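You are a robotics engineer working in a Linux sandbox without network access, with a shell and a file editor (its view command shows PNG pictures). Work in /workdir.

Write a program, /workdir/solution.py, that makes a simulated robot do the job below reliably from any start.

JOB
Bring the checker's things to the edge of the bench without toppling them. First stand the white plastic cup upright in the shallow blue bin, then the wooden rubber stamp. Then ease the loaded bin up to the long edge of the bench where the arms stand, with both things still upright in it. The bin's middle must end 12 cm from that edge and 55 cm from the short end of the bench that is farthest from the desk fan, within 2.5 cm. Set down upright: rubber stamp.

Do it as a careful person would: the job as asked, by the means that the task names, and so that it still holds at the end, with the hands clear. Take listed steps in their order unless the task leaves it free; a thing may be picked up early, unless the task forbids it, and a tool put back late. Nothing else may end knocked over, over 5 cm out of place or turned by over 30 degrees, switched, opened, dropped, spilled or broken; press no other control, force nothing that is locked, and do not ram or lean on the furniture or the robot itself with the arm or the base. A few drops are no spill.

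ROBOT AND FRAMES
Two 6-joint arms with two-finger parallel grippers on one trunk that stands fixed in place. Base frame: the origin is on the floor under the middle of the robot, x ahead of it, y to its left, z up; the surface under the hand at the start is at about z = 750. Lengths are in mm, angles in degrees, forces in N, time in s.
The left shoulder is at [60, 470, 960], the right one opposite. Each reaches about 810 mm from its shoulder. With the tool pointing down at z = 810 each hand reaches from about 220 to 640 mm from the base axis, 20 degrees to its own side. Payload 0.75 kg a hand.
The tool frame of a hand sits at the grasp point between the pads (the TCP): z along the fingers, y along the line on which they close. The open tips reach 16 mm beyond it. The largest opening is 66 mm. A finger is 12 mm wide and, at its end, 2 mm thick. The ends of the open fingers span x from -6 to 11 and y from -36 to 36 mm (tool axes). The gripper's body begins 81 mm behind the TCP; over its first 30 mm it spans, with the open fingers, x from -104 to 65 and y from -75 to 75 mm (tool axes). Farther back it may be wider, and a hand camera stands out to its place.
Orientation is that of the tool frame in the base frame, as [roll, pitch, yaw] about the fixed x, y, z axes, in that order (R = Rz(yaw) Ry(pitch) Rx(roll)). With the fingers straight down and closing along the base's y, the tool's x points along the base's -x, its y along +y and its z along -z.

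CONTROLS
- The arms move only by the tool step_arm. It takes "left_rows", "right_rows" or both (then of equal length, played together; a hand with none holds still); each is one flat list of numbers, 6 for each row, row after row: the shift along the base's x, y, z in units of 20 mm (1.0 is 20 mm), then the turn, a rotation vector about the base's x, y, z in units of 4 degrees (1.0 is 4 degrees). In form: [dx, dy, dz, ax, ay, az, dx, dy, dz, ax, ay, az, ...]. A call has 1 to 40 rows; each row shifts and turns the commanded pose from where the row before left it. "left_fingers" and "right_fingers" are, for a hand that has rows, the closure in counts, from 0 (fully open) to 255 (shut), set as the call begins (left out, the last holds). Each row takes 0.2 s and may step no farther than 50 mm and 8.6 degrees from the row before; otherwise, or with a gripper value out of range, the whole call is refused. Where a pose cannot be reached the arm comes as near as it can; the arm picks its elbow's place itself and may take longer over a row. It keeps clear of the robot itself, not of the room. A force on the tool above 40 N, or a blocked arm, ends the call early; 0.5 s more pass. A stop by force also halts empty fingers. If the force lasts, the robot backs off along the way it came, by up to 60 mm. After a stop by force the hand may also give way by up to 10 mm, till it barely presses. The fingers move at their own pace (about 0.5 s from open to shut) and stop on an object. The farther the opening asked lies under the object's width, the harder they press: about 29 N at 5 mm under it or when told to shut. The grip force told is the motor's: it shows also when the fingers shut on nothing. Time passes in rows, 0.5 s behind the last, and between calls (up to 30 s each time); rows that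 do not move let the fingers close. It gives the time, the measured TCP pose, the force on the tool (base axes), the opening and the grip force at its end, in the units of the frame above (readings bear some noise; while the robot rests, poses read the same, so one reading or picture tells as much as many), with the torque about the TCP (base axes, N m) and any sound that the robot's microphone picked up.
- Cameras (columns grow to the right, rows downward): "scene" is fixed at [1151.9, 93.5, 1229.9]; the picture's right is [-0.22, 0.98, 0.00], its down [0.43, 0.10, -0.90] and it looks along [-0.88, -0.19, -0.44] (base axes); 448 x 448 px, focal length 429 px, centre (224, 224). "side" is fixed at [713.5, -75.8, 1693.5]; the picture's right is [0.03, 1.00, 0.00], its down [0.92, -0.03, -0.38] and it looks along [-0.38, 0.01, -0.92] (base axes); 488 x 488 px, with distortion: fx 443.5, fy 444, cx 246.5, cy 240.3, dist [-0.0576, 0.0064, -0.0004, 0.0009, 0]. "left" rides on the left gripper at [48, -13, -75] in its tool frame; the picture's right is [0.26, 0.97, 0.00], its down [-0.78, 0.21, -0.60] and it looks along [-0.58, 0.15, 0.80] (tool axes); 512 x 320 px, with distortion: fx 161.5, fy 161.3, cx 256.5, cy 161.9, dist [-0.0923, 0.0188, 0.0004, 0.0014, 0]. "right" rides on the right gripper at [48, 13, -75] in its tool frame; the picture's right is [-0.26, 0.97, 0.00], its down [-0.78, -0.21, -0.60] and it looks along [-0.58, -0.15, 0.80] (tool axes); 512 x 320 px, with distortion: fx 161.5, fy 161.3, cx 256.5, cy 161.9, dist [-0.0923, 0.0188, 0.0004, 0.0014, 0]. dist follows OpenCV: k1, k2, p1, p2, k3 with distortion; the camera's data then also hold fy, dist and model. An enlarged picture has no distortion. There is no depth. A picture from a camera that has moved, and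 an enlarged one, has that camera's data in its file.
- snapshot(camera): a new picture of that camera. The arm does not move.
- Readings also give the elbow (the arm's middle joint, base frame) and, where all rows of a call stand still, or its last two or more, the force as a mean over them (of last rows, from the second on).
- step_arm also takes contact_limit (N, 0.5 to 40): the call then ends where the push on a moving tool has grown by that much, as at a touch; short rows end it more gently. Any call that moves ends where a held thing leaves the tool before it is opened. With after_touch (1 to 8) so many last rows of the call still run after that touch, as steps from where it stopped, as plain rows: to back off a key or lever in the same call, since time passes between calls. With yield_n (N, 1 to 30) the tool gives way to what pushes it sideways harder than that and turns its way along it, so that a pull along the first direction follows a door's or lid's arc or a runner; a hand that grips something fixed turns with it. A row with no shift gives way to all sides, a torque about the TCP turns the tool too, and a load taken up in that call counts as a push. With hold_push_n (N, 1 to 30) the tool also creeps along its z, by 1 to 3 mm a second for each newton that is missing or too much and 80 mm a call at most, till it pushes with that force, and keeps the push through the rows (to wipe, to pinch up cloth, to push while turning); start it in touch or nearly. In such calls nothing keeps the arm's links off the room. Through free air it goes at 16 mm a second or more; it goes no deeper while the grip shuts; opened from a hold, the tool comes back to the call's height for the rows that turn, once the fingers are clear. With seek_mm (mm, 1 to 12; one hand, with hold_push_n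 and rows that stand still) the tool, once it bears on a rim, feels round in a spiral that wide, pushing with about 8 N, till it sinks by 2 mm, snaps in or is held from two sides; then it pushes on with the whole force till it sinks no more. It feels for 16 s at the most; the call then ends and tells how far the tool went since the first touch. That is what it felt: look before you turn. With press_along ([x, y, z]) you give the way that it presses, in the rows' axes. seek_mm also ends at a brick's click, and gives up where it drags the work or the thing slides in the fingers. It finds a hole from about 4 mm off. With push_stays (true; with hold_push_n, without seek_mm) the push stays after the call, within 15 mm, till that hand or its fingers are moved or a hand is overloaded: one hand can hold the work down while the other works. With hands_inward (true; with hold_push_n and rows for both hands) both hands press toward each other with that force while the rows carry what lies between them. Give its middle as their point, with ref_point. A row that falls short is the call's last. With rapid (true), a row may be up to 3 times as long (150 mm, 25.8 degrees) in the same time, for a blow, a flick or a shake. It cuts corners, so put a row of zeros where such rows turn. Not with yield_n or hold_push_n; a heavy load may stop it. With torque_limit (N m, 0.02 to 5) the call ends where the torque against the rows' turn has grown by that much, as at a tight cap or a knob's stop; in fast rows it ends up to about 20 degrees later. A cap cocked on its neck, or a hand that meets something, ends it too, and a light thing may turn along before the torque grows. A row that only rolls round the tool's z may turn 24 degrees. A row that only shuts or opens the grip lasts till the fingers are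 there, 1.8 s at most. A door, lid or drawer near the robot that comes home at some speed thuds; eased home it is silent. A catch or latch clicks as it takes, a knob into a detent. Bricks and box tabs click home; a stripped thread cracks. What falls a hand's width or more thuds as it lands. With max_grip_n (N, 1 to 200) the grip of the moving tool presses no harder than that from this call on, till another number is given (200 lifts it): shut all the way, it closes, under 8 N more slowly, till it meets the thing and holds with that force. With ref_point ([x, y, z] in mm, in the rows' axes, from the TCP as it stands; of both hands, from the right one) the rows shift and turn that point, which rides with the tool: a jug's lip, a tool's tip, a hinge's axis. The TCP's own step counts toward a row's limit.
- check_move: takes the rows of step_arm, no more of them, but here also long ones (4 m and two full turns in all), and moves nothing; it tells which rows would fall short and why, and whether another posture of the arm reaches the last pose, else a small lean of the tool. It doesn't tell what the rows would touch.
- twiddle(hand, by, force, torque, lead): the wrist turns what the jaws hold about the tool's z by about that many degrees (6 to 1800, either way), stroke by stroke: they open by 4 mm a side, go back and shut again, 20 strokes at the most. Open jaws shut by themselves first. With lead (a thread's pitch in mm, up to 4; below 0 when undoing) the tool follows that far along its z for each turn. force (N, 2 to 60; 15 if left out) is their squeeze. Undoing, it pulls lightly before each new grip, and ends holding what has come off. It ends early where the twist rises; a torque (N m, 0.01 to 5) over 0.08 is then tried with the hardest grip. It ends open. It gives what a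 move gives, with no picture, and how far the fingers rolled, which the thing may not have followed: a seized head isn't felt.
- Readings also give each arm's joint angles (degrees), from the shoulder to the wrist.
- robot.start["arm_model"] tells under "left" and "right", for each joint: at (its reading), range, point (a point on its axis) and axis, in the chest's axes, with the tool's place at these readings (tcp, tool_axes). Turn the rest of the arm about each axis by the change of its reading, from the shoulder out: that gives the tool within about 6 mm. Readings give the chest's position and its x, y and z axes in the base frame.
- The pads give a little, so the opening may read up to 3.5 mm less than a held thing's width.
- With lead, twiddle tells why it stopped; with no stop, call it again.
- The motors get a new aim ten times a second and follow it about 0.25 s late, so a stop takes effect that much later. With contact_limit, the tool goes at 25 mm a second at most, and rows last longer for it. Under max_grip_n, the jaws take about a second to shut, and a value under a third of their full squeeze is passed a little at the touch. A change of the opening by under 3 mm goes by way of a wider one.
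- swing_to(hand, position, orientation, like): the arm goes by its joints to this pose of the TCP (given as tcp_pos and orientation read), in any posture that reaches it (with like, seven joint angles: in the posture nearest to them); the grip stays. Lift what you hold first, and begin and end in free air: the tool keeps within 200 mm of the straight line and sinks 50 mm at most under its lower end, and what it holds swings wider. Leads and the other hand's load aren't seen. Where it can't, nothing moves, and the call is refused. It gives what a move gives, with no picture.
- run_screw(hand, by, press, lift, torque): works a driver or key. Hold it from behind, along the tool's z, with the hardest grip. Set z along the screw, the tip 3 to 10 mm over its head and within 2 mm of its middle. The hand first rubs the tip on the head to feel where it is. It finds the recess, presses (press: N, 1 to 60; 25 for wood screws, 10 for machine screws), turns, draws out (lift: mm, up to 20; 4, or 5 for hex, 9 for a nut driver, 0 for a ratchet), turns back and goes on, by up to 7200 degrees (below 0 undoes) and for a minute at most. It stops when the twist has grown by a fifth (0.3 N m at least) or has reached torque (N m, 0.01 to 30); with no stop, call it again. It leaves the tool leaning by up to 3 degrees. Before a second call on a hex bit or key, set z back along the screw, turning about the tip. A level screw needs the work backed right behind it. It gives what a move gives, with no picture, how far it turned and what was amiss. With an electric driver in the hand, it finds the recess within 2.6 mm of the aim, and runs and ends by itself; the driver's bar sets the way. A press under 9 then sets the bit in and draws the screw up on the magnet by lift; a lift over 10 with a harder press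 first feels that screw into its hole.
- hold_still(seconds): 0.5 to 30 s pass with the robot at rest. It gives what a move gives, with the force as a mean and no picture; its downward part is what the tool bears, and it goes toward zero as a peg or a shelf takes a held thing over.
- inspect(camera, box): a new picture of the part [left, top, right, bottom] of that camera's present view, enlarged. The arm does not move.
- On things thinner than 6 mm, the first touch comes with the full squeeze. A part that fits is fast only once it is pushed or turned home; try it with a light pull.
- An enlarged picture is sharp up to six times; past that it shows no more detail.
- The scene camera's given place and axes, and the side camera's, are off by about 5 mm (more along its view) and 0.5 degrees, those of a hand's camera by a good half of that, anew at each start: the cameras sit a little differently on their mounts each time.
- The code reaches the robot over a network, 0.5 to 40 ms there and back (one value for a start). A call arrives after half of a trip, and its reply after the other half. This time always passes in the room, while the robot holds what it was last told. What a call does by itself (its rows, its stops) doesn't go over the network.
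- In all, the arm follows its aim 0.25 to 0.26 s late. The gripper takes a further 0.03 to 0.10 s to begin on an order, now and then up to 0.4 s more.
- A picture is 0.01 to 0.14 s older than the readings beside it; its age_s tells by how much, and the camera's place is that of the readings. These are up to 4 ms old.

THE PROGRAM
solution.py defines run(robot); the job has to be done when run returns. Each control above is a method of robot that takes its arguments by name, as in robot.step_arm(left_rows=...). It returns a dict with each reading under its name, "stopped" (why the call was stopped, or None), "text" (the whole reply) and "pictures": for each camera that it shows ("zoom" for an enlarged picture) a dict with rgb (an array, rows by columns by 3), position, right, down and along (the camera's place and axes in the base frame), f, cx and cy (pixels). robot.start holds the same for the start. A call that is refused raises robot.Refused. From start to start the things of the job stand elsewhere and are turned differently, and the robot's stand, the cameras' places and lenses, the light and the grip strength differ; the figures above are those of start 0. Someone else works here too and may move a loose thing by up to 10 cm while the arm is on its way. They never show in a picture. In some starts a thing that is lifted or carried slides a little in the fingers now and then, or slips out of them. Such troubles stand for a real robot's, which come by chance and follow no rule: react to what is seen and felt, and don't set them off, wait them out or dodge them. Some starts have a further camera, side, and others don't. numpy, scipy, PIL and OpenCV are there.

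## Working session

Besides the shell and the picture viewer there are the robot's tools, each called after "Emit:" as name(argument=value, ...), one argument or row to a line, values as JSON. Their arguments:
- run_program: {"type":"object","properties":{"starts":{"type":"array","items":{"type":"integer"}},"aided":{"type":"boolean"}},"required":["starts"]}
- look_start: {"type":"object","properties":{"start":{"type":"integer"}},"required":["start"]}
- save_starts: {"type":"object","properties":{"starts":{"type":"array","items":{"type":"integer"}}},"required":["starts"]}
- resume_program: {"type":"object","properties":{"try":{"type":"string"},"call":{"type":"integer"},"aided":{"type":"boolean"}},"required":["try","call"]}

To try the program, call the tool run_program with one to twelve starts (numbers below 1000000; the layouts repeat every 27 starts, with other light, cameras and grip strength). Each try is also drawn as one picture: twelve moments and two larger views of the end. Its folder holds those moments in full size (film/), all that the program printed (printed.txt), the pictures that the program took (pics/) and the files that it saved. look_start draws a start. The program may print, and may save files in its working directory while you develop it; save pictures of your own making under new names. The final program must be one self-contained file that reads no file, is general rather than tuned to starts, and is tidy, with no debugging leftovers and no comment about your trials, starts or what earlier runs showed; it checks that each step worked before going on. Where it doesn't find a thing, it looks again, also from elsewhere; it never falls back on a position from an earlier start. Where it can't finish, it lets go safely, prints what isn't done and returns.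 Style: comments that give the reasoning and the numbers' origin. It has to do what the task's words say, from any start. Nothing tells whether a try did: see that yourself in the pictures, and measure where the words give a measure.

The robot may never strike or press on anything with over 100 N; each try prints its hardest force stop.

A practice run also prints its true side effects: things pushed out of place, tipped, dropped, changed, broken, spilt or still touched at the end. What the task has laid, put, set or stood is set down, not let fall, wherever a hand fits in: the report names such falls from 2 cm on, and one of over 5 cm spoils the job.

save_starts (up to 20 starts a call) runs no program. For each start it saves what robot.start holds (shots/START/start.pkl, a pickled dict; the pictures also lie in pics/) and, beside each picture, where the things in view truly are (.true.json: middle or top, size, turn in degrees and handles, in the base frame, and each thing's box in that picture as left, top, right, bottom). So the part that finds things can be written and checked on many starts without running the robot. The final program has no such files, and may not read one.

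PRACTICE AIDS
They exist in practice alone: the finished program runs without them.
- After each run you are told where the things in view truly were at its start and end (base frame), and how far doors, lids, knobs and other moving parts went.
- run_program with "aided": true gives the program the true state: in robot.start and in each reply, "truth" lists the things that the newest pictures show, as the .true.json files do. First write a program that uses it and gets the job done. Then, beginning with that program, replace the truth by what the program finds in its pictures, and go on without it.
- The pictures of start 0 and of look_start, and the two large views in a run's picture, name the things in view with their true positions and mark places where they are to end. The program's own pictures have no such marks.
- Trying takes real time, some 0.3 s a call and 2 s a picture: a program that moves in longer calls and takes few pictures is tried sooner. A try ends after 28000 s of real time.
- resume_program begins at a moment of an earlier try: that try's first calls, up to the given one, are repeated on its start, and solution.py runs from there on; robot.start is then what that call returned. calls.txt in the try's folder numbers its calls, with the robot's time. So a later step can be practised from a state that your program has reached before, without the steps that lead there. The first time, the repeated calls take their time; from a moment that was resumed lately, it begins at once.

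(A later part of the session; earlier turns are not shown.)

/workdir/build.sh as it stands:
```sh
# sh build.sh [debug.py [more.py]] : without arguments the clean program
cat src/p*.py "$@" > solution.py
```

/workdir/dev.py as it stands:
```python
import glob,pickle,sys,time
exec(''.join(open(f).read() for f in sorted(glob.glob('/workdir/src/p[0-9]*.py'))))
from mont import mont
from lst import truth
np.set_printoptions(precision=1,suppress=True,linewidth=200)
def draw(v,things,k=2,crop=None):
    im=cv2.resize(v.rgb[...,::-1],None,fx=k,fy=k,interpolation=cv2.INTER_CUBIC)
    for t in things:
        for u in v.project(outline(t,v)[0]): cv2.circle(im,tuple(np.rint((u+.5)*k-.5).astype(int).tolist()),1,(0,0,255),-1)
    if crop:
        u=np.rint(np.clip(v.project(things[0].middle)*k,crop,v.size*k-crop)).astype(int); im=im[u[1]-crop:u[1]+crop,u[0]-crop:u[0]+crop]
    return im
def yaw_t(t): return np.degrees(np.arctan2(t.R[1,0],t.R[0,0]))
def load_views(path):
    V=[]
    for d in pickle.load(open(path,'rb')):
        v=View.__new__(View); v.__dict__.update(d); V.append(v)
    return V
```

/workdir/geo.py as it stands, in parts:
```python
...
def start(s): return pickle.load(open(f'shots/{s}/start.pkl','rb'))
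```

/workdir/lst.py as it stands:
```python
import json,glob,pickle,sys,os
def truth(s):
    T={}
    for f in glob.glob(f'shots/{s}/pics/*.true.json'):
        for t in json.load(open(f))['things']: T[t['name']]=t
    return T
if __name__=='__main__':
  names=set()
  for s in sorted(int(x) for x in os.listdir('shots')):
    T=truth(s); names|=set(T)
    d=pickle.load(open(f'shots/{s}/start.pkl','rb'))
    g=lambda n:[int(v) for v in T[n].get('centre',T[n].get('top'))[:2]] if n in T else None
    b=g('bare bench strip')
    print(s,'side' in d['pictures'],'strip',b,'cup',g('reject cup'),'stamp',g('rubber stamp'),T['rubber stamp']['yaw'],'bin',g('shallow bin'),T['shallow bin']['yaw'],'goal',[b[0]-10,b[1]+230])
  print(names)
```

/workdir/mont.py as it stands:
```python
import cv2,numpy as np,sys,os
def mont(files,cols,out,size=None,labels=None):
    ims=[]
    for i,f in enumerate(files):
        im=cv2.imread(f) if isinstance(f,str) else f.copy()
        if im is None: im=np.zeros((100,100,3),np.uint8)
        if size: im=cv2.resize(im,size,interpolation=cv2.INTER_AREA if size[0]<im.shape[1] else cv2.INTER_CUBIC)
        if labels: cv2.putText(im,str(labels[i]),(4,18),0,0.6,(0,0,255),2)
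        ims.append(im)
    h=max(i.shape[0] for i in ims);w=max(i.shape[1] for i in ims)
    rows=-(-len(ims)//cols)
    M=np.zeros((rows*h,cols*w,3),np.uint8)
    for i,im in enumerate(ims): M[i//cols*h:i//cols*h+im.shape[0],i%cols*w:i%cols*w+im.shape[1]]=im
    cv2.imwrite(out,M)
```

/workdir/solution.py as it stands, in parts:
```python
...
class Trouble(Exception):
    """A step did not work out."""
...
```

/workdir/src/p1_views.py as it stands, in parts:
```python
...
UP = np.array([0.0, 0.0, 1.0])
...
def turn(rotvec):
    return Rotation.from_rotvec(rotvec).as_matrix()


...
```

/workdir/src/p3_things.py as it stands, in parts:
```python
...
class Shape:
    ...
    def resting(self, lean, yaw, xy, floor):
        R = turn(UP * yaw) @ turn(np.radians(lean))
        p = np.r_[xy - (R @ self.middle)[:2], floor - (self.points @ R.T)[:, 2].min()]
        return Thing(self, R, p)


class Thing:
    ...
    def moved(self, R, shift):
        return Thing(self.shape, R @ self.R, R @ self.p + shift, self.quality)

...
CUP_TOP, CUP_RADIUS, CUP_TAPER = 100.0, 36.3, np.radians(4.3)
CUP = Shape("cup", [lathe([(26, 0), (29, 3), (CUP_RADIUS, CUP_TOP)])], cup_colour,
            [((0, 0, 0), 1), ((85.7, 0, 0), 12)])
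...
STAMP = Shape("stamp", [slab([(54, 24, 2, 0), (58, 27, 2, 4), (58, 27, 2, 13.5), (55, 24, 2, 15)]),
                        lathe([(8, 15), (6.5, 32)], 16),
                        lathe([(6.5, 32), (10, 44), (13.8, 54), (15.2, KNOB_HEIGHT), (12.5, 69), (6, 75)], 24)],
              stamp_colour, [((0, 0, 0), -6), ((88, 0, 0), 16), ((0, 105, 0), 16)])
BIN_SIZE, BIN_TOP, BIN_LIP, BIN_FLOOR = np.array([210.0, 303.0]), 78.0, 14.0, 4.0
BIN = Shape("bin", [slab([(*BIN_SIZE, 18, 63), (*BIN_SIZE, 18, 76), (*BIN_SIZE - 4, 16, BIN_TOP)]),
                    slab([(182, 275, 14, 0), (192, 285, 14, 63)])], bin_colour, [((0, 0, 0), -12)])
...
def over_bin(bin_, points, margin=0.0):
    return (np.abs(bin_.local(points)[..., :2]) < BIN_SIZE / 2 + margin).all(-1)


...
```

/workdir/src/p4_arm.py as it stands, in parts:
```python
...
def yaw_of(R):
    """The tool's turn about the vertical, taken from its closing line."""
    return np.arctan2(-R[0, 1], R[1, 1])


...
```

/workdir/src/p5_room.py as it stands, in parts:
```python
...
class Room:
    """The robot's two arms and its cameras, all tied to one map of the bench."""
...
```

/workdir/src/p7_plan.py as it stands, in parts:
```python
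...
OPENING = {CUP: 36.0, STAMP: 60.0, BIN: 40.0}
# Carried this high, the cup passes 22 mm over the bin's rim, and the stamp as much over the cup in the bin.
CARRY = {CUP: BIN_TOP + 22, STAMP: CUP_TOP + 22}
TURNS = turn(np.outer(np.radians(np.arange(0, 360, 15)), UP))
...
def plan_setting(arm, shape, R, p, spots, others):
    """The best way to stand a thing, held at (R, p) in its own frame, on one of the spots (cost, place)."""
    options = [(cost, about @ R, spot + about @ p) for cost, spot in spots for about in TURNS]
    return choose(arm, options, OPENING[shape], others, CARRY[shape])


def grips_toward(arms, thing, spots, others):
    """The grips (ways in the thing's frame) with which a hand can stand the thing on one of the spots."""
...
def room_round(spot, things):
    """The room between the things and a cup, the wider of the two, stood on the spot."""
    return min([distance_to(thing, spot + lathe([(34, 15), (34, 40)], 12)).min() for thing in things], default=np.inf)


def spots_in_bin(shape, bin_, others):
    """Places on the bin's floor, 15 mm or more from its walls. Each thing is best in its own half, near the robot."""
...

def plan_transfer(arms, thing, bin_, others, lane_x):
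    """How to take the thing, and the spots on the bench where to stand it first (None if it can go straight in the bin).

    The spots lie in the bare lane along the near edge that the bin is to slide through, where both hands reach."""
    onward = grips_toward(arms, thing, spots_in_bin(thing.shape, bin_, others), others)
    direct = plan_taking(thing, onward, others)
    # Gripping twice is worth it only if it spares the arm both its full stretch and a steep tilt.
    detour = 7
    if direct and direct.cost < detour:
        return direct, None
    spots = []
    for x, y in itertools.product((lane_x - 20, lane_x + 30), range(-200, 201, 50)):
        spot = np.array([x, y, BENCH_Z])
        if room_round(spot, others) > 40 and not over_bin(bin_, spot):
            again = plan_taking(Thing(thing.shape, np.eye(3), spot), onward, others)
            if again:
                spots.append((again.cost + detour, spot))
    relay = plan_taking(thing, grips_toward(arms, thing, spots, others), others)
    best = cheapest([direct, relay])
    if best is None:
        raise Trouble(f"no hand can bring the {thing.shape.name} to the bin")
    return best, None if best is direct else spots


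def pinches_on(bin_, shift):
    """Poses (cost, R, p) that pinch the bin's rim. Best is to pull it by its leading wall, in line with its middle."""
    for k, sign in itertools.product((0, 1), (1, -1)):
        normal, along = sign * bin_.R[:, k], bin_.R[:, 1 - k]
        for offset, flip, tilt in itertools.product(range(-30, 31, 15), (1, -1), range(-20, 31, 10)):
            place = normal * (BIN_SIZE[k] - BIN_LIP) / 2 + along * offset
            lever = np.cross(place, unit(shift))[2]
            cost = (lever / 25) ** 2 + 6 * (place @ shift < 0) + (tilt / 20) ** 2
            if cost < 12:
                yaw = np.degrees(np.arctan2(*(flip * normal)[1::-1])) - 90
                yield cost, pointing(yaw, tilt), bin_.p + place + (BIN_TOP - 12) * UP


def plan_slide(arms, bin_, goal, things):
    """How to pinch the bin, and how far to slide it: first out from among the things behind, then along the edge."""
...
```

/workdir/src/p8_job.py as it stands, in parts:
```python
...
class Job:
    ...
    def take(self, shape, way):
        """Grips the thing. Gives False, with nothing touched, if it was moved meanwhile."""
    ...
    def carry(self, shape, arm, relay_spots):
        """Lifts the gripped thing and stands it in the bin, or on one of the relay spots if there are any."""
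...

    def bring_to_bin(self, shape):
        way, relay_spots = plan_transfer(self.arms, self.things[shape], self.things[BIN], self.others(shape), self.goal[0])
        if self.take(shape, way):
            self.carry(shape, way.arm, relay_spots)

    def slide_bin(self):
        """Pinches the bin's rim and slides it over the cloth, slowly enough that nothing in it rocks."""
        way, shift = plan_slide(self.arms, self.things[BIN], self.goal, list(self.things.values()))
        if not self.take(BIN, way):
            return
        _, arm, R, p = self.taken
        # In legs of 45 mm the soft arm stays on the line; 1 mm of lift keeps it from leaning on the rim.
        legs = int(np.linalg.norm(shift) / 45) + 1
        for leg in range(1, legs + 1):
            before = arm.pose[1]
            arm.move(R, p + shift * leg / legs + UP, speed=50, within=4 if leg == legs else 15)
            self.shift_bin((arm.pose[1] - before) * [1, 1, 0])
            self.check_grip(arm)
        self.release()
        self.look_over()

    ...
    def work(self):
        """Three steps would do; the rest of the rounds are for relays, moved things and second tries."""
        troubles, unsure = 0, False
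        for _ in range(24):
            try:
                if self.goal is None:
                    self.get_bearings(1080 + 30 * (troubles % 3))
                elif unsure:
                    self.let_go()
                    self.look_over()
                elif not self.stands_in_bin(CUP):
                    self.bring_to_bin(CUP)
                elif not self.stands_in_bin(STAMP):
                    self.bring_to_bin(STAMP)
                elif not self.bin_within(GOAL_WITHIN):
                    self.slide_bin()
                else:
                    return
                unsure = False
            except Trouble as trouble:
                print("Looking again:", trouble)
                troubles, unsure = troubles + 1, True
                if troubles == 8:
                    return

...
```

```bash
cd /workdir && cat > t24.py <<'E'
from dev import *
rng=np.random.default_rng(int(sys.argv[1])); MOVE=float(sys.argv[2])
def d(w): return '%s %.1f t%d y%d'%(w.arm.name[0],w.cost,round(np.degrees(np.arccos(min(1,-w.R[2,2])))),np.degrees(yaw_of(w.R)))
for s in range(27):
    T=truth(s); b=T['bare bench strip']; sx,sy=b.get('centre',b.get('top'))[:2]; goal=np.array([sx-10,sy+230.])
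    class Rb: start=pickle.load(open(f'shots/{s}/start.pkl','rb'))
    arms=list(Room(Rb).arms.values())
    mk=lambda sh,n: sh.resting((0,0,0),np.radians(T[n]['yaw']),np.array(T[n]['centre'][:2]),750)
    th={BIN:mk(BIN,'shallow bin'),CUP:mk(CUP,'reject cup'),STAMP:mk(STAMP,'rubber stamp')}
    out=[];t=time.time()
    if MOVE:
        sh=[CUP,STAMP,BIN][s%3] if len(sys.argv)<4 else globals()[sys.argv[3]]
        while 1:
            a=rng.uniform(0,7); m=th[sh].moved(np.eye(3),MOVE*np.array([np.cos(a),np.sin(a),0]))
            U=dict(th);U[sh]=m
            if m.p[0]>sx-90 and not any(over_bin(U[BIN],U[k].p,45) for k in(CUP,STAMP)): break
        th[sh]=m; out.append('%s %s'%(sh.name,m.p[:2].round()))
    try:
        for sh in(CUP,STAMP):
            for k in range(4):
                ot=[x for k_,x in th.items() if k_ is not sh]
                w,rel=plan_transfer(arms,th[sh],th[BIN],ot,goal[0])
                held=th[sh].moved(w.R.T,-w.R.T@w.p); R=held.R.T; R=turn(-yaw_of(R)*UP)@R; p=-R@held.p
                put=plan_setting(w.arm,sh,R,p,rel or spots_in_bin(sh,th[BIN],ot),ot)
                th[sh]=held.moved(put.R,put.p); out.append(sh.name[0]+':'+d(w)+(' RELAY %s'%th[sh].p[:2].round() if rel else ''))
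                if not rel: break
        for k in range(5):
            if np.linalg.norm(th[BIN].p[:2]-goal)<7: break
            w,sf=plan_slide(arms,th[BIN],goal,list(th.values())); out.append('b:'+d(w)+' %d'%np.linalg.norm(sf))
            th={k_:x.moved(np.eye(3),sf) for k_,x in th.items()}
    except Trouble as e: out.append('!!! '+str(e))
    print(s,*out,round(time.time()-t),sep=' | ')
E
python3 t24.py 0 0; python3 - <<'E'
from lst import truth
for s in (0,13,22):
    T=truth(s); b=T['bare bench strip']; sx,sy=b.get('centre',b.get('top'))[:2]
    print(s,[(n,[int(v-o) for v,o in zip(t.get('centre',t.get('top')),(sx,sy,750))],[int(x) for x in t.get('size',[])]) for n,t in T.items()])
E
```

```text
0 | c:r 1.2 t20 y27 | s:l 2.3 t20 y-38 | b:r 1.9 t20 y89 195 | b:l 0.3 t0 y0 142 | 1
1 | c:r 0.1 t4 y7 | s:l 8.2 t0 y-44 RELAY [340.  50.] | s:r 1.2 t20 y59 | b:r 0.4 t0 y89 207 | b:l 1.9 t20 y0 250 | 1
2 | c:r 0.4 t11 y18 | s:l 3.9 t30 y-39 | b:r 0.6 t10 y90 184 | b:l 0.3 t0 y0 196 | 1
3 | c:r 0.3 t4 y42 | s:l 9.3 t0 y-44 RELAY [340.  50.] | s:r 2.3 t20 y59 | b:r 0.4 t0 y90 217 | b:l 0.9 t10 y0 223 | 1
4 | c:r 1.2 t20 y26 | s:l 13.2 t10 y-23 RELAY [390.  50.] | s:r 5.9 t30 y59 | b:r 2.3 t20 y90 206 | b:l 0.5 t0 y0 212 | 1
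5 | c:r 0.7 t11 y23 | s:r 4.6 t40 y60 | b:r 1.0 t10 y89 293 | b:r 4.3 t20 y0 153 | b:l 0.3 t0 y0 51 | 1
6 | c:r 1.1 t20 y55 | s:l 1.1 t20 y-50 | b:l 1.5 t20 y-89 174 | b:l 0.3 t0 y0 171 | 1
7 | c:r 0.4 t11 y11 | s:r 3.5 t30 y54 | b:r 0.6 t10 y89 273 | b:l 0.5 t0 y0 195 | 1
8 | c:r 0.9 t11 y45 | s:l 12.0 t0 y-37 RELAY [340.  50.] | s:r 5.0 t30 y60 | b:r 1.7 t10 y89 251 | b:l 0.4 t0 y0 237 | 1
9 | c:r 1.3 t20 y31 | s:r 8.6 t40 y59 | b:r 2.4 t20 y89 239 | b:l 0.3 t0 y0 180 | 1
10 | c:r 0.3 t11 y46 | s:l 1.3 t20 y-46 | b:r 0.6 t10 y90 148 | b:l 0.3 t0 y0 211 | 1
11 | c:r 0.4 t11 y23 | s:r 3.3 t30 y54 | b:r 0.6 t10 y90 186 | b:l 0.3 t0 y0 148 | 1
12 | c:r 0.7 t11 y44 | s:r 5.1 t40 y48 | b:r 1.1 t10 y89 273 | b:l 1.7 t20 y0 245 | 1
13 | c:r 2.1 t20 y38 | s:l 1.1 t20 y-15 | b:l 1.5 t20 y-89 244 | b:l 0.3 t0 y0 147 | 1
14 | c:r 2.1 t20 y32 | s:l 1.1 t20 y-17 | b:l 1.5 t20 y-89 246 | b:l 0.3 t0 y0 198 | 1
15 | c:r 0.5 t11 y11 | s:l 4.0 t30 y-61 | b:r 0.9 t10 y89 243 | b:l 0.4 t0 y0 188 | 1
16 | c:r 0.0 t4 y6 | s:r 3.3 t30 y60 | b:r 0.3 t0 y89 149 | b:l 0.7 t10 y0 264 | 1
17 | c:r 0.8 t11 y20 | s:l 2.6 t30 y-34 | b:r 2.0 t10 y89 188 | b:l 0.3 t0 y0 207 | 1
18 | c:r 0.6 t11 y28 | s:l 1.8 t20 y-47 | b:r 1.3 t20 y89 175 | b:l 0.3 t0 y0 200 | 1
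19 | c:r 0.1 t4 y35 | s:l 8.2 t0 y-32 RELAY [340.  50.] | s:r 1.2 t20 y60 | b:r 0.3 t0 y90 189 | b:l 1.3 t10 y0 235 | 1
20 | c:r 1.2 t20 y19 | s:l 11.9 t0 y-33 RELAY [340.  50.] | s:r 4.9 t30 y59 | b:r 1.9 t20 y90 265 | b:l 0.4 t0 y0 191 | 1
21 | c:r 2.0 t20 y38 | s:l 1.3 t20 y-29 | b:l 1.7 t20 y-89 248 | b:l 0.3 t0 y0 103 | 1
22 | c:r 0.3 t4 y8 | s:l 9.1 t0 y-15 RELAY [340.  50.] | s:r 2.1 t20 y60 | b:r 0.4 t0 y89 276 | b:l 0.8 t10 y0 289 | 1
23 | c:r 0.2 t4 y10 | s:l 8.5 t0 y-43 RELAY [340.  50.] | s:r 1.5 t20 y60 | b:r 0.4 t0 y89 216 | b:l 1.8 t20 y0 297 | 1
24 | c:r 1.6 t20 y56 | s:l 2.6 t20 y-45 | b:r 3.0 t20 y90 211 | b:l 0.3 t0 y0 181 | 1
25 | c:r 0.5 t11 y37 | s:l 1.9 t20 y-36 | b:r 1.3 t10 y89 222 | b:l 0.4 t0 y0 106 | 1
26 | c:r 0.0 t4 y48 | s:r 2.0 t20 y55 | b:r 0.4 t0 y89 192 | b:l 2.3 t20 y0 310 | 0
0 [('reject cup', [105, -243, 50], [74, 72, 100]), ('shallow blue bin', [185, 87, 4], [168, 261]), ('rubber stamp', [28, 332, 38], [58, 30, 76]), ('shallow bin', [185, 87, 39], [212, 305, 78]), ('bare bench strip', [0, 0, 0], [1200, 240]), ('dial', [185, 350, 48], []), ('clockwork timer', [185, 350, 17], [62, 62, 34]), ('batch card', [200, 490, 1], [127, 76, 2]), ('nozzle cap', [265, -265, 88], [11, 10, 28])]
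13 [('reject cup', [85, -158, 50], [74, 72, 100]), ('shallow blue bin', [234, 82, 4], [168, 261]), ('rubber stamp', [96, 424, 38], [58, 30, 76]), ('shallow bin', [234, 82, 39], [212, 305, 78]), ('bare bench strip', [0, 0, 0], [1200, 240]), ('dial', [185, 350, 48], []), ('clockwork timer', [185, 350, 17], [62, 62, 34]), ('batch card', [200, 490, 1], [127, 76, 2]), ('nozzle cap', [265, -265, 88], [11, 10, 28]), ('fresh glue bottle', [265, -265, 48], [36, 19, 96]), ('plastic flower', [466, 397, 2], [13, 12, 4]), ('sponge', [355, 550, 16], []), ('ink pad', [225, 635, 8], [110, 144, 16]), ('plain toy head', [488, 255, 29], [26, 21, 18])]
22 [('reject cup', [90, -289, 50], [74, 72, 100]), ('shallow blue bin', [266, -59, 4], [168, 261]), ('rubber stamp', [45, 452, 38], [58, 30, 76]), ('shallow bin', [266, -59, 39], [212, 305, 78]), ('bare bench strip', [0, 0, 0], [1200, 240]), ('dial', [185, 350, 48], []), ('clockwork timer', [185, 350, 17], [62, 62, 34]), ('nozzle cap', [330, -320, 88], [11, 10, 28]), ('batch card', [200, 490, 1], [127, 76, 2]), ('fresh glue bottle', [330, -320, 48], [36, 19, 96])]
```

```bash
cd /workdir && python3 - <<'E'
s=open('src/p7_plan.py').read()
s=s.replace("""# Carried this high, the cup passes 22 mm over the bin's rim, and the stamp as much over the cup in the bin.
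CARRY = {CUP: BIN_TOP + 22, STAMP: CUP_TOP + 22}""","""# Carried this high, a thing passes 20 mm over the cup, the tallest thing about the bin.
CARRY = CUP_TOP + 20""").replace("CARRY[shape]","CARRY")
open('src/p7_plan.py','w').write(s)
s=open('src/p8_job.py').read().replace("CARRY[shape]","CARRY")
open('src/p8_job.py','w').write(s)
E
python3 t24.py 0 0 | cut -d'|' -f1-2 | tr '\n' ' '; echo; for k in 1 2 3; do for sh in CUP STAMP BIN; do python3 t24.py $k 100 $sh | grep '!!!'; done; done
```

```text
0 | c:r 1.2 t20 y27  1 | c:r 0.2 t4 y7  2 | c:r 0.4 t11 y2  3 | c:r 0.3 t11 y42  4 | c:r 1.3 t20 y26  5 | c:r 0.9 t11 y23  6 | c:r 1.2 t20 y55  7 | c:r 0.5 t11 y11  8 | c:r 1.1 t20 y45  9 | c:r 1.4 t20 y31  10 | c:r 0.4 t11 y60  11 | c:r 0.4 t11 y8  12 | c:r 0.9 t11 y44  13 | c:r 2.4 t30 y38  14 | c:r 2.4 t30 y32  15 | c:r 0.6 t11 y11  16 | c:r 0.0 t4 y22  17 | c:r 1.0 t11 y20  18 | c:r 0.8 t11 y28  19 | c:r 0.1 t4 y35  20 | c:r 1.2 t20 y19  21 | c:r 2.4 t20 y38  22 | c:r 0.3 t11 y8  23 | c:r 0.2 t4 y10  24 | c:r 1.8 t20 y56  25 | c:r 0.6 t11 y37  26 | c:r 0.1 t4 y34  
3 | bin [ 672. -108.] | c:r 2.6 t30 y56 | !!! no hand can bring the stamp to the bin | 0
6 | bin [622. -39.] | c:r 2.4 t30 y55 | !!! no hand can bring the stamp to the bin | 0
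8 | bin [709. -89.] | c:r 4.6 t40 y61 | !!! no hand can bring the stamp to the bin | 0
22 | bin [629. -69.] | c:r 2.0 t20 y23 | !!! no hand can bring the stamp to the bin | 0
0 | bin [638. -68.] | c:r 2.4 t30 y27 | !!! no hand can bring the stamp to the bin | 0
4 | bin [710. -44.] | c:r 5.8 t40 y26 | !!! no hand can bring the stamp to the bin | 0
8 | bin [661. -21.] | c:r 4.3 t40 y61 | !!! no hand can bring the stamp to the bin | 0
11 | bin [635. -21.] | c:r 3.1 t30 y23 | !!! no hand can bring the stamp to the bin | 0
20 | bin [698. -43.] | c:r 5.2 t40 y18 | !!! no hand can bring the stamp to the bin | 0
21 | bin [632.  94.] | c:r 11.2 t4 y38 RELAY [340. -50.] | c:l 4.2 t30 y-60 | s:l 5.3 t20 y-29 | !!! no hand can slide the bin | 2
25 | bin [626. -60.] | c:r 2.1 t20 y52 | !!! no hand can bring the stamp to the bin | 0
4 | bin [696. -21.] | c:r 5.8 t40 y26 | !!! no hand can bring the stamp to the bin | 0
8 | bin [681. -37.] | c:r 4.6 t40 y61 | !!! no hand can bring the stamp to the bin | 0
12 | bin [ 725. -126.] | c:r 4.6 t40 y44 | !!! no hand can bring the stamp to the bin | 0
18 | bin [635. -25.] | c:r 2.9 t30 y28 | !!! no hand can bring the stamp to the bin | 0
21 | bin [622. -49.] | c:r 2.3 t20 y38 | !!! no hand can bring the stamp to the bin | 0
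24 | bin [652.  58.] | c:l 6.2 t40 y-63 | !!! no hand can bring the stamp to the bin | 0
```

```bash
cd /workdir && python3 - <<'E'
s=open('src/p7_plan.py').read()
s=s.replace("itertools.product(range(-30, 31, 15), (1, -1), range(-20, 31, 10))","itertools.product(range(-75, 76, 15), (1, -1), range(-20, 31, 10))")
a=s.index("def plan_transfer"); b=s.index("    direct = plan_taking")
s=s[:a]+'''def plan_transfer(arms, thing, onward, others, lane_x):
    """How to take the thing, and where on the bench to stand it first (None if one of the onward grips can take it).

    Such relay spots lie in the bare lane along the near edge that the bin is to slide through."""
'''+s[b:]
s=s.replace("if room_round(spot, others) > 40 and not over_bin(bin_, spot):","if room_round(spot, others) > 40:")
open('src/p7_plan.py','w').write(s)
s=open('src/p8_job.py').read()
a=s.index("    def bring_to_bin"); b=s.index("        if not self.take(BIN, way)")
s=s[:a]+'''    def bring_to_bin(self, shape):
        thing, bin_, others = self.things[shape], self.things[BIN], self.others(shape)
        onward = grips_toward(self.arms, thing, spots_in_bin(shape, bin_, others), others)
        if not onward:
            # The bin has been pushed out of reach, so it is drawn back a little, if nothing stands in its way.
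            nearer = bin_.moved(np.eye(3), np.array([-60.0, 0, 0]))
            if any(over_bin(nearer, each.middle, 70) and not over_bin(bin_, each.middle) for each in self.things.values()):
                raise Trouble(f"no hand can stand the {shape.name} in the bin")
            self.slide_bin(nearer.p[:2])
            return
        way, relay_spots = plan_transfer(self.arms, thing, onward, others, self.goal[0])
        if self.take(shape, way):
            self.carry(shape, way.arm, relay_spots)

    def slide_bin(self, goal):
        """Pinches the bin's rim and slides it over the cloth, slowly enough that nothing in it rocks."""
        way, shift = plan_slide(self.arms, self.things[BIN], goal, list(self.things.values()))
'''+s[b:]
s=s.replace("                    self.slide_bin()\n","                    self.slide_bin(self.goal)\n")
open('src/p8_job.py','w').write(s)
s=open('t24.py').read()
s=s.replace("                w,rel=plan_transfer(arms,th[sh],th[BIN],ot,goal[0])","""                on=grips_toward(arms,th[sh],spots_in_bin(sh,th[BIN],ot),ot)
                if not on:
                    w,sf=plan_slide(arms,th[BIN],th[BIN].p[:2]-[60,0],list(th.values())); out.append('pull:'+d(w)+' %d'%np.linalg.norm(sf)); b0=th[BIN]
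                    th={k_:x.moved(np.eye(3),sf) if over_bin(b0,x.middle) else x for k_,x in th.items()}; continue
                w,rel=plan_transfer(arms,th[sh],on,ot,goal[0])""")
open('t24.py','w').write(s)
E
for k in 1 2; do python3 t24.py $k 100 BIN | grep '!!!\|pull'; done; sh build.sh debug.py; python3 -m pyflakes solution.py 2>&1 | head
```

```text
3 | bin [ 672. -108.] | c:r 2.6 t30 y56 | pull:r 4.7 t30 y90 60 | s:l 11.3 t0 y-44 RELAY [340.  50.] | s:r 4.3 t30 y59 | b:r 1.5 t20 y90 251 | b:l 0.4 t0 y0 188 | 1
6 | bin [622. -39.] | c:r 2.4 t30 y55 | pull:r 4.1 t30 y89 60 | s:l 3.5 t30 y-34 | b:r 1.5 t20 y89 202 | b:l 0.3 t0 y0 218 | 1
8 | bin [709. -89.] | c:r 4.6 t40 y61 | !!! no hand can slide the bin | 0
22 | bin [629. -69.] | c:r 2.0 t20 y23 | pull:r 3.4 t20 y89 60 | s:l 11.1 t0 y-15 RELAY [340.  50.] | s:r 4.1 t30 y60 | b:r 1.2 t10 y89 259 | b:l 0.4 t0 y0 198 | 1
0 | bin [638. -68.] | c:r 2.4 t30 y27 | pull:r 3.9 t30 y89 60 | s:l 11.6 t0 y-38 RELAY [340.  50.] | s:r 4.6 t30 y60 | b:r 1.4 t20 y89 218 | b:l 0.3 t0 y0 198 | 1
4 | bin [710. -44.] | c:r 5.8 t40 y26 | !!! no hand can slide the bin | 0
8 | bin [661. -21.] | c:r 4.3 t40 y61 | !!! no hand can slide the bin | 0
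11 | bin [635. -21.] | c:r 3.1 t30 y23 | pull:l 10.8 t30 y-89 60 | s:l 3.3 t30 y-50 | b:r 2.4 t20 y90 215 | b:l 0.3 t0 y0 101 | 1
20 | bin [698. -43.] | c:r 5.2 t40 y18 | !!! no hand can slide the bin | 0
25 | bin [626. -60.] | c:r 2.1 t20 y52 | pull:r 3.5 t20 y89 60 | s:l 4.8 t30 y-36 | b:r 1.3 t10 y89 256 | b:l 0.4 t0 y0 140 | 1
python3.13: No module named pyflakes
```

Emit:
run_program(
  starts=[7,9,12,15,16,17],
)

```text
start 7: the program ran to its end; ended at 228 s after 177 calls; force stops 0; side effects: none; picture: runs/010_start7/film.png
truly, at the start (base frame, mm): reject cup middle [348.0, -407.0, 800.0], turned 71.0 degrees; shallow blue bin top [583.0, -116.0, 754.0], turned 180.0 degrees; rubber stamp middle [346.0, 29.0, 788.0], turned -156.0 degrees; shallow bin middle [583.0, -116.0, 789.0], turned 180.0 degrees; bare bench strip top [320.0, -150.0, 750.0], turned 90.0 degrees; dial middle [505.0, 200.0, 798.0], turned to 0.0 degrees (shut 0.0, open 355.0); clockwork timer middle [505.0, 200.0, 767.0], turned -110.0 degrees; nozzle cap middle [585.0, -415.0, 838.0], turned 65.0 degrees; fresh glue bottle middle [585.0, -415.0, 798.0], turned 65.0 degrees; batch card middle [520.0, 340.0, 751.0], turned 94.0 degrees; fresh glue bottle middle [650.0, -470.0, 798.0], turned 115.0 degrees
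truly, at the end (base frame, mm): reject cup middle [279.0, 10.0, 804.0], turned 71.0 degrees; shallow blue bin top [316.0, 78.0, 754.0], turned 179.0 degrees; rubber stamp middle [277.0, 123.0, 792.0], turned 165.0 degrees; shallow bin middle [316.0, 78.0, 789.0], turned 179.0 degrees; bare bench strip top [320.0, -150.0, 750.0], turned 90.0 degrees; nozzle cap middle [585.0, -415.0, 838.0], turned 65.0 degrees; ink pad middle [545.0, 485.0, 758.0], turned 90.0 degrees; nozzle cap middle [650.0, -470.0, 838.0], turned 115.0 degrees; fresh glue bottle middle [585.0, -415.0, 798.0], turned 65.0 degrees; batch card middle [520.0, 340.0, 751.0], turned 94.0 degrees; bench scale middle [615.0, -640.0, 759.0], turned -90.0 degrees; fresh glue bottle middle [650.0, -470.0, 798.0], turned 115.0 degrees
truly, parts that move: dial turns from 0 (shut) to 355 (open) degrees: 0 at the start, 0 to 0 on the way, 0 at the end; bench scale tare button slides from 0 (shut) to 2 (open) mm: -0 at the start, -0 to -0 on the way, -0 at the end
Done: cup and stamp stand in the bin at the bench's edge.
goal [314.6  75. ] bin [314.4  78.6]

start 9: the program ran to its end; ended at 231 s after 184 calls; force stops 0; side effects: none; picture: runs/010_start9/film.png
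truly, at the start (base frame, mm): reject cup middle [395.0, -250.0, 800.0], turned 107.0 degrees; shallow blue bin top [599.0, -51.0, 754.0], turned 180.0 degrees; rubber stamp middle [340.0, 151.0, 788.0], turned -151.0 degrees; shallow bin middle [599.0, -51.0, 789.0], turned 180.0 degrees; bare bench strip top [370.0, -100.0, 750.0], turned 90.0 degrees; dial middle [555.0, 250.0, 798.0], turned to 0.0 degrees (shut 0.0, open 355.0); clockwork timer middle [555.0, 250.0, 767.0], turned -110.0 degrees; nozzle cap middle [635.0, -365.0, 838.0], turned 65.0 degrees; batch card middle [570.0, 390.0, 751.0], turned 94.0 degrees
truly, at the end (base frame, mm): reject cup middle [316.0, 42.0, 804.0], turned 110.0 degrees; shallow blue bin top [356.0, 130.0, 754.0], turned 178.0 degrees; rubber stamp middle [318.0, 153.0, 792.0], turned 163.0 degrees; shallow bin middle [356.0, 130.0, 789.0], turned 178.0 degrees; bare bench strip top [370.0, -100.0, 750.0], turned 90.0 degrees; bench scale tare button middle [579.0, -645.0, 769.0], slid to -0.0 (shut 0.0, open 2.0); ink pad middle [595.0, 535.0, 758.0], turned 90.0 degrees; batch card middle [570.0, 390.0, 751.0], turned 94.0 degrees; nozzle cap middle [635.0, -365.0, 838.0], turned 65.0 degrees
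truly, parts that move: dial turns from 0 (shut) to 355 (open) degrees: 0 at the start, 0 to 0 on the way, 0 at the end; bench scale tare button slides from 0 (shut) to 2 (open) mm: -0 at the start, -0 to -0 on the way, -0 at the end
Done: cup and stamp stand in the bin at the bench's edge.
goal [357.4 123.5] bin [354.4 127.7]

start 12: the program ran to its end; ended at 239 s after 191 calls; force stops 0; side effects: none; picture: runs/010_start12/film.png
truly, at the start (base frame, mm): reject cup middle [304.0, -231.0, 800.0], turned -106.0 degrees; shallow blue bin top [633.0, -166.0, 754.0], turned 180.0 degrees; rubber stamp middle [457.0, 76.0, 788.0], turned 169.0 degrees; shallow bin middle [633.0, -166.0, 789.0], turned 180.0 degrees; bare bench strip top [370.0, -150.0, 750.0], turned 90.0 degrees; nozzle cap middle [635.0, -415.0, 838.0], turned 65.0 degrees; fresh glue bottle middle [635.0, -415.0, 798.0], turned 65.0 degrees; dial middle [555.0, 200.0, 798.0], turned to 0.0 degrees (shut 0.0, open 355.0); clockwork timer middle [555.0, 200.0, 767.0], turned -110.0 degrees; nozzle cap middle [700.0, -470.0, 838.0], turned 115.0 degrees; fresh glue bottle middle [700.0, -470.0, 798.0], turned 115.0 degrees; tyre bag middle [793.0, -362.0, 775.0]; batch card middle [570.0, 340.0, 751.0], turned 94.0 degrees
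truly, at the end (base frame, mm): reject cup middle [322.0, 9.0, 804.0], turned -152.0 degrees; shallow blue bin top [361.0, 77.0, 754.0], turned 179.0 degrees; rubber stamp middle [330.0, 144.0, 792.0], turned 131.0 degrees; shallow bin middle [361.0, 77.0, 789.0], turned 179.0 degrees; bare bench strip top [370.0, -150.0, 750.0], turned 90.0 degrees; nozzle cap middle [635.0, -415.0, 838.0], turned 65.0 degrees; ink pad middle [595.0, 485.0, 758.0], turned 90.0 degrees
truly, parts that move: dial turns from 0 (shut) to 355 (open) degrees: 0 at the start, 0 to 0 on the way, 0 at the end; bench scale tare button slides from 0 (shut) to 2 (open) mm: -0 at the start, -0 to -0 on the way, -0 at the end
Done: cup and stamp stand in the bin at the bench's edge.
goal [361.  75.] bin [362.7  75.7]

start 15: the program ran to its end; ended at 222 s after 171 calls; force stops 0; side effects: none; picture: runs/010_start15/film.png
truly, at the start (base frame, mm): reject cup middle [330.0, -405.0, 800.0], turned -108.0 degrees; shallow blue bin top [553.0, -59.0, 754.0], turned 180.0 degrees; rubber stamp middle [315.0, 99.0, 788.0], turned -61.0 degrees; shallow bin middle [553.0, -59.0, 789.0], turned 180.0 degrees; bare bench strip top [320.0, -100.0, 750.0], turned 90.0 degrees; nozzle cap middle [585.0, -365.0, 838.0], turned 65.0 degrees; fresh glue bottle middle [585.0, -365.0, 798.0], turned 65.0 degrees; nozzle cap middle [650.0, -420.0, 838.0], turned 115.0 degrees; fresh glue bottle middle [650.0, -420.0, 798.0], turned 115.0 degrees; dial middle [505.0, 250.0, 798.0], turned to 0.0 degrees (shut 0.0, open 355.0); clockwork timer middle [505.0, 250.0, 767.0], turned -110.0 degrees; tyre bag middle [743.0, -312.0, 775.0]; bench scale middle [615.0, -590.0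, 759.0], turned -90.0 degrees; flask lid middle [843.0, -195.0, 947.0], turned 90.0 degrees; bench scale tare button middle [529.0, -645.0, 769.0], slid to -0.0 (shut 0.0, open 2.0); vacuum flask middle [843.0, -195.0, 850.0], turned 90.0 degrees
truly, at the end (base frame, mm): reject cup middle [277.0, 61.0, 804.0], turned -109.0 degrees; shallow blue bin top [315.0, 126.0, 754.0], turned 178.0 degrees; rubber stamp middle [297.0, 196.0, 792.0], turned -48.0 degrees; shallow bin middle [315.0, 126.0, 789.0], turned 178.0 degrees; bare bench strip top [320.0, -100.0, 750.0], turned 90.0 degrees; bench scale tare button middle [529.0, -645.0, 769.0], slid to -0.0 (shut 0.0, open 2.0); ink pad middle [545.0, 535.0, 758.0], turned 90.0 degrees; nozzle cap middle [585.0, -365.0, 838.0], turned 65.0 degrees; batch card middle [520.0, 390.0, 751.0], turned 94.0 degrees; bench scale middle [615.0, -590.0, 759.0], turned -90.0 degrees; nozzle cap middle [650.0, -420.0, 838.0], turned 115.0 degrees; desk fan vanes middle [611.0, -877.0, 1015.0], turned to 0.0 degrees (shut 0.0, open 180.0); fresh glue bottle middle [585.0, -365.0, 798.0], turned 65.0 degrees; dial middle [505.0, 250.0, 798.0], turned to 0.0 degrees (shut 0.0, open 355.0)
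truly, parts that move: dial turns from 0 (shut) to 355 (open) degrees: 0 at the start, 0 to 0 on the way, 0 at the end; bench scale tare button slides from 0 (shut) to 2 (open) mm: -0 at the start, -0 to -0 on the way, -0 at the end; desk fan vanes turns from 0 (shut) to 180 (open) degrees: 0 at the start, 0 to 0 on the way, 0 at the end
Done: cup and stamp stand in the bin at the bench's edge.
goal [317. 129.] bin [315.4 131.6]

start 16: the program ran to its end; ended at 236 s after 201 calls; force stops 0; side effects: none; picture: runs/010_start16/film.png
truly, at the start (base frame, mm): reject cup middle [418.0, -372.0, 800.0], turned -173.0 degrees; shallow blue bin top [509.0, -134.0, 754.0], turned 180.0 degrees; rubber stamp middle [325.0, 134.0, 788.0], turned -135.0 degrees; shallow bin middle [509.0, -134.0, 789.0], turned 180.0 degrees; bare bench strip top [370.0, -100.0, 750.0], turned 90.0 degrees; dial middle [555.0, 250.0, 798.0], turned to 0.0 degrees (shut 0.0, open 355.0); clockwork timer middle [555.0, 250.0, 767.0], turned -110.0 degrees; nozzle cap middle [635.0, -365.0, 838.0], turned 65.0 degrees; fresh glue bottle middle [635.0, -365.0, 798.0], turned 65.0 degrees; nozzle cap middle [700.0, -420.0, 838.0], turned 115.0 degrees; batch card middle [570.0, 390.0, 751.0], turned 94.0 degrees
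truly, at the end (base frame, mm): reject cup middle [338.0, 63.0, 804.0], turned -147.0 degrees; shallow blue bin top [357.0, 130.0, 754.0], turned 179.0 degrees; rubber stamp middle [336.0, 194.0, 792.0], turned -151.0 degrees; shallow bin middle [357.0, 130.0, 789.0], turned 179.0 degrees; bare bench strip top [370.0, -100.0, 750.0], turned 90.0 degrees; ink pad middle [595.0, 535.0, 758.0], turned 90.0 degrees; batch card middle [570.0, 390.0, 751.0], turned 94.0 degrees; nozzle cap middle [635.0, -365.0, 838.0], turned 65.0 degrees
truly, parts that move: dial turns from 0 (shut) to 355 (open) degrees: 0 at the start, 0 to 0 on the way, 0 at the end; bench scale tare button slides from 0 (shut) to 2 (open) mm: -0 at the start, -0 to -0 on the way, -0 at the end
Done: cup and stamp stand in the bin at the bench's edge.
goal [361.  128.6] bin [358.8 131.9]

start 17: the program ran to its end; ended at 221 s after 173 calls; force stops 0; side effects: none; picture: runs/010_start17/film.png
truly, at the start (base frame, mm): reject cup middle [344.0, -289.0, 800.0], turned 96.0 degrees; shallow blue bin top [548.0, -28.0, 754.0], turned 180.0 degrees; rubber stamp middle [423.0, 199.0, 788.0], turned -140.0 degrees; shallow bin middle [548.0, -28.0, 789.0], turned 180.0 degrees; bare bench strip top [370.0, -50.0, 750.0], turned 90.0 degrees; dial middle [555.0, 300.0, 798.0], turned to 0.0 degrees (shut 0.0, open 355.0); clockwork timer middle [555.0, 300.0, 767.0], turned -110.0 degrees; nozzle cap middle [635.0, -315.0, 838.0], turned 65.0 degrees; fresh glue bottle middle [635.0, -315.0, 798.0], turned 65.0 degrees
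truly, at the end (base frame, mm): reject cup middle [321.0, 115.0, 804.0], turned 67.0 degrees; shallow blue bin top [359.0, 181.0, 754.0], turned 179.0 degrees; rubber stamp middle [338.0, 248.0, 792.0], turned -154.0 degrees; shallow bin middle [359.0, 181.0, 789.0], turned 179.0 degrees; bare bench strip top [370.0, -50.0, 750.0], turned 90.0 degrees; bench scale tare button middle [579.0, -595.0, 769.0], slid to -0.0 (shut 0.0, open 2.0); batch card middle [570.0, 440.0, 751.0], turned 94.0 degrees; ink pad middle [595.0, 585.0, 758.0], turned 90.0 degrees; dial middle [555.0, 300.0, 798.0], turned to 0.0 degrees (shut 0.0, open 355.0)
truly, parts that move: dial turns from 0 (shut) to 355 (open) degrees: 0 at the start, 0 to 0 on the way, 0 at the end; bench scale tare button slides from 0 (shut) to 2 (open) mm: -0 at the start, -0 to -0 on the way, -0 at the end; desk fan vanes turns from 0 (shut) to 180 (open) degrees: 0 at the start, 0 to 0 on the way, 0 at the end
Done: cup and stamp stand in the bin at the bench's edge.
goal [362. 180.] bin [362.2 182.8]
```

```bash
cd /workdir && for s in 7 15 9; do grep -h "edge\|END" runs/010_start$s/log.txt | cut -c1-60,150-; done; grep -c "MISS\|TROUBLE" runs/010*/log.txt; grep -v " move \| reg \|fan\|edge" runs/010_start9/log.txt | cut -c1-110
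```

```text
  82 edge [195.  -2.] [100.    0.5] 609.43
  82 edge [403. 625.] [  -0. -100.] 271.7
 376 END bin [314.4  78.6 750. ] tilt 0.0 yaw -0.8 q 0.67; c4.0 q 0.70; goal [314.6  75. ] MB 418
  85 edge [197.  -2.] [100.   0.] 422.57
  85 edge [405. 679.] [  -0. -100.] 318.44
 356 END bin [315.4 131.6 750. ] tilt 0.0 yaw -1.7 q 0.65; c30.4 q 0.81; goal [317. 129.] MB 423
  84 edge [238.  -2.] [100.    0.5] 958.24
  84 edge [446. 674.] [   0.5 -100. ] 277.19
 370 END bin [354.4 127.7 750. ] tilt 0.0 yaw -1.7 q 0.62; c19.3 q 0.71; goal [357.4 123.5] MB 423
runs/010_start12/log.txt:0
runs/010_start15/log.txt:0
runs/010_start16/log.txt:0
runs/010_start17/log.txt:0
runs/010_start7/log.txt:0
runs/010_start9/log.txt:0
  62 look 1 ok bin [598.2 -52.6 750. ] tilt 0.0 yaw 0.3 q 0.66;
  63 look 2 ok cup [ 394.5 -253.6  750. ] tilt 0.0 yaw -1.1 q 0.83;
  68 look 3 ok stamp [337.5 148.5 750. ] tilt 0.0 yaw 29.4 q 0.78;
  85 way cost 1.4 right [ 370.5 -228.6  838. ] yaw 44 tilt 20 
 103 look 4 ok cup [ 395.1 -253.2  750. ] tilt 0.0 yaw 7.1 q 0.84;
 108 look 5 ok cup [ 394.9 -253.   750. ] tilt 0.0 yaw 0.3 q 0.84;
 114 look 6 ok cup [ 395.4 -253.3  750. ] tilt 0.0 yaw 6.5 q 0.82;
 116 take True 3.9 23.3
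 122 look 7 hand cup [ 396.2 -252.5  776.2] tilt 0.3 yaw 6.6 q 0.83;
 122   held [ 31.  -29.   83.9] [-19.4  -4.1 -53.7] gap 4.2 low 776.2
 132 look 8 hand cup [ 561.3 -135.6  869.1] tilt 3.1 yaw 8.1 q 0.90;
 132   held [ 26.7 -27.6  90.3] [-16.3  -4.7 -54.7] gap 3.6 low 867.66
 132 look 9 ok bin [597.6 -52.3 750. ] tilt 0.0 yaw 0.3 q 0.65;
 139 look 10 hand cup [ 558.5 -140.8  773.6] tilt 0.8 yaw 7.8 q 0.86;
 139   held [ 26.2 -27.   89.4] [-15.8  -4.9 -54.8] gap 3.6 low 773.4
 146 look 11 hand cup [ 558.1 -140.   755.5] tilt 0.7 yaw 7.6 q 0.81;
 146   held [ 26.2 -26.9  88.9] [-15.8  -4.9 -54.9] gap 3.6 low 755.37
 153 look 12 ok cup [ 558.4 -140.2  754. ] tilt 0.0 yaw 8.6 q 0.84;
 154 way cost 8.2 right [339.1 151.3 808.2] yaw 59 tilt 40 
 162 look 13 ok stamp [337.9 149.5 750. ] tilt 0.0 yaw 27.6 q 0.74;
 170 look 14 ok stamp [338.6 149.9 750. ] tilt 0.0 yaw 29.4 q 0.73;
 180 look 15 ok stamp [338.8 149.9 750. ] tilt 0.0 yaw 30.2 q 0.76;
 184 take True 27.2 23.1
 195 look 16 hand stamp [337.4 151.5 771.5] tilt 0.0 yaw 31.1 q 0.81;
 195   held [40.8  0.1 42.5] [-36.8   0.1 -44. ] gap 27.3 low 771.38
 210 look 17 hand stamp [558.5 -31.5 874.6] tilt 0.0 yaw -13.8 q 0.67;
 210   held [41.   0.  43.7] [-36.5   0.1 -44.2] gap 27.3 low 874.43
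 210 look 18 ok bin [599.3 -51.3 750. ] tilt 0.0 yaw 0.2 q 0.64;
 222 look 19 hand stamp [556.8 -32.2 771.4] tilt 0.0 yaw -13.2 q 0.66;
 222   held [41.4 -0.2 43.9] [-36.6   0.2 -44.1] gap 27.3 low 771.24
 232 look 20 hand stamp [555.4 -30.5 754.9] tilt 2.7 yaw -13.4 q 0.67;
 232   held [43.9 -0.  40.8] [-39.    0.1 -42. ] gap 27.3 low 753.52
 242 look 21 ok stamp [557.8 -29.8 754. ] tilt 0.0 yaw -12.0 q 0.76;
 243 slide cost 2.4 right [501.3 -66.6 816. ] yaw 90 tilt 20 [-241.4   -0.8   -0. ]
 257 look 22 ok bin [597. -51. 750.] tilt 0.0 yaw 0.4 q 0.62;
 264 look 23 ok bin [597.5 -51.1 750. ] tilt 0.0 yaw 0.3 q 0.63;
 270 look 24 ok bin [597.8 -51.2 750. ] tilt 0.0 yaw 0.3 q 0.62;
 273 take True 13.0 22.7
 309 look 25 ok bin [354.5 -57.8 750. ] tilt 0.0 yaw -1.2 q 0.68;
 309 look 26 ok cup [ 314.7 -144.4  754. ] tilt 0.0 yaw 2.3 q 0.94;
 309 look 27 ok stamp [313.1 -34.  754. ] tilt 0.0 yaw -17.4 q 0.79;
 310 slide cost 0.3 left [357.4  86.6 816. ] yaw -1 tilt 0 [  2.9 181.4   0. ]
 323 look 28 ok bin [354.1 -56.8 750. ] tilt 0.0 yaw -1.2 q 0.64;
 328 look 29 ok bin [354.1 -56.9 750. ] tilt 0.0 yaw -1.4 q 0.64;
 333 look 30 ok bin [353.7 -56.7 750. ] tilt 0.0 yaw -1.4 q 0.64;
 335 take True 12.9 22.3
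 363 look 31 ok bin [354.4 127.7 750. ] tilt 0.0 yaw -1.7 q 0.62;
 363 look 32 ok cup [315.   39.2 754. ] tilt 0.0 yaw -8.8 q 0.91;
 363 look 33 ok stamp [314.3 151.3 754. ] tilt 0.0 yaw -19.3 q 0.71;
 370 END bin [354.4 127.7 750. ] tilt 0.0 yaw -1.7 q 0.62; cup [315.   39.2 754. ] tilt 0.0 yaw -8.8 q 0.91; s
```

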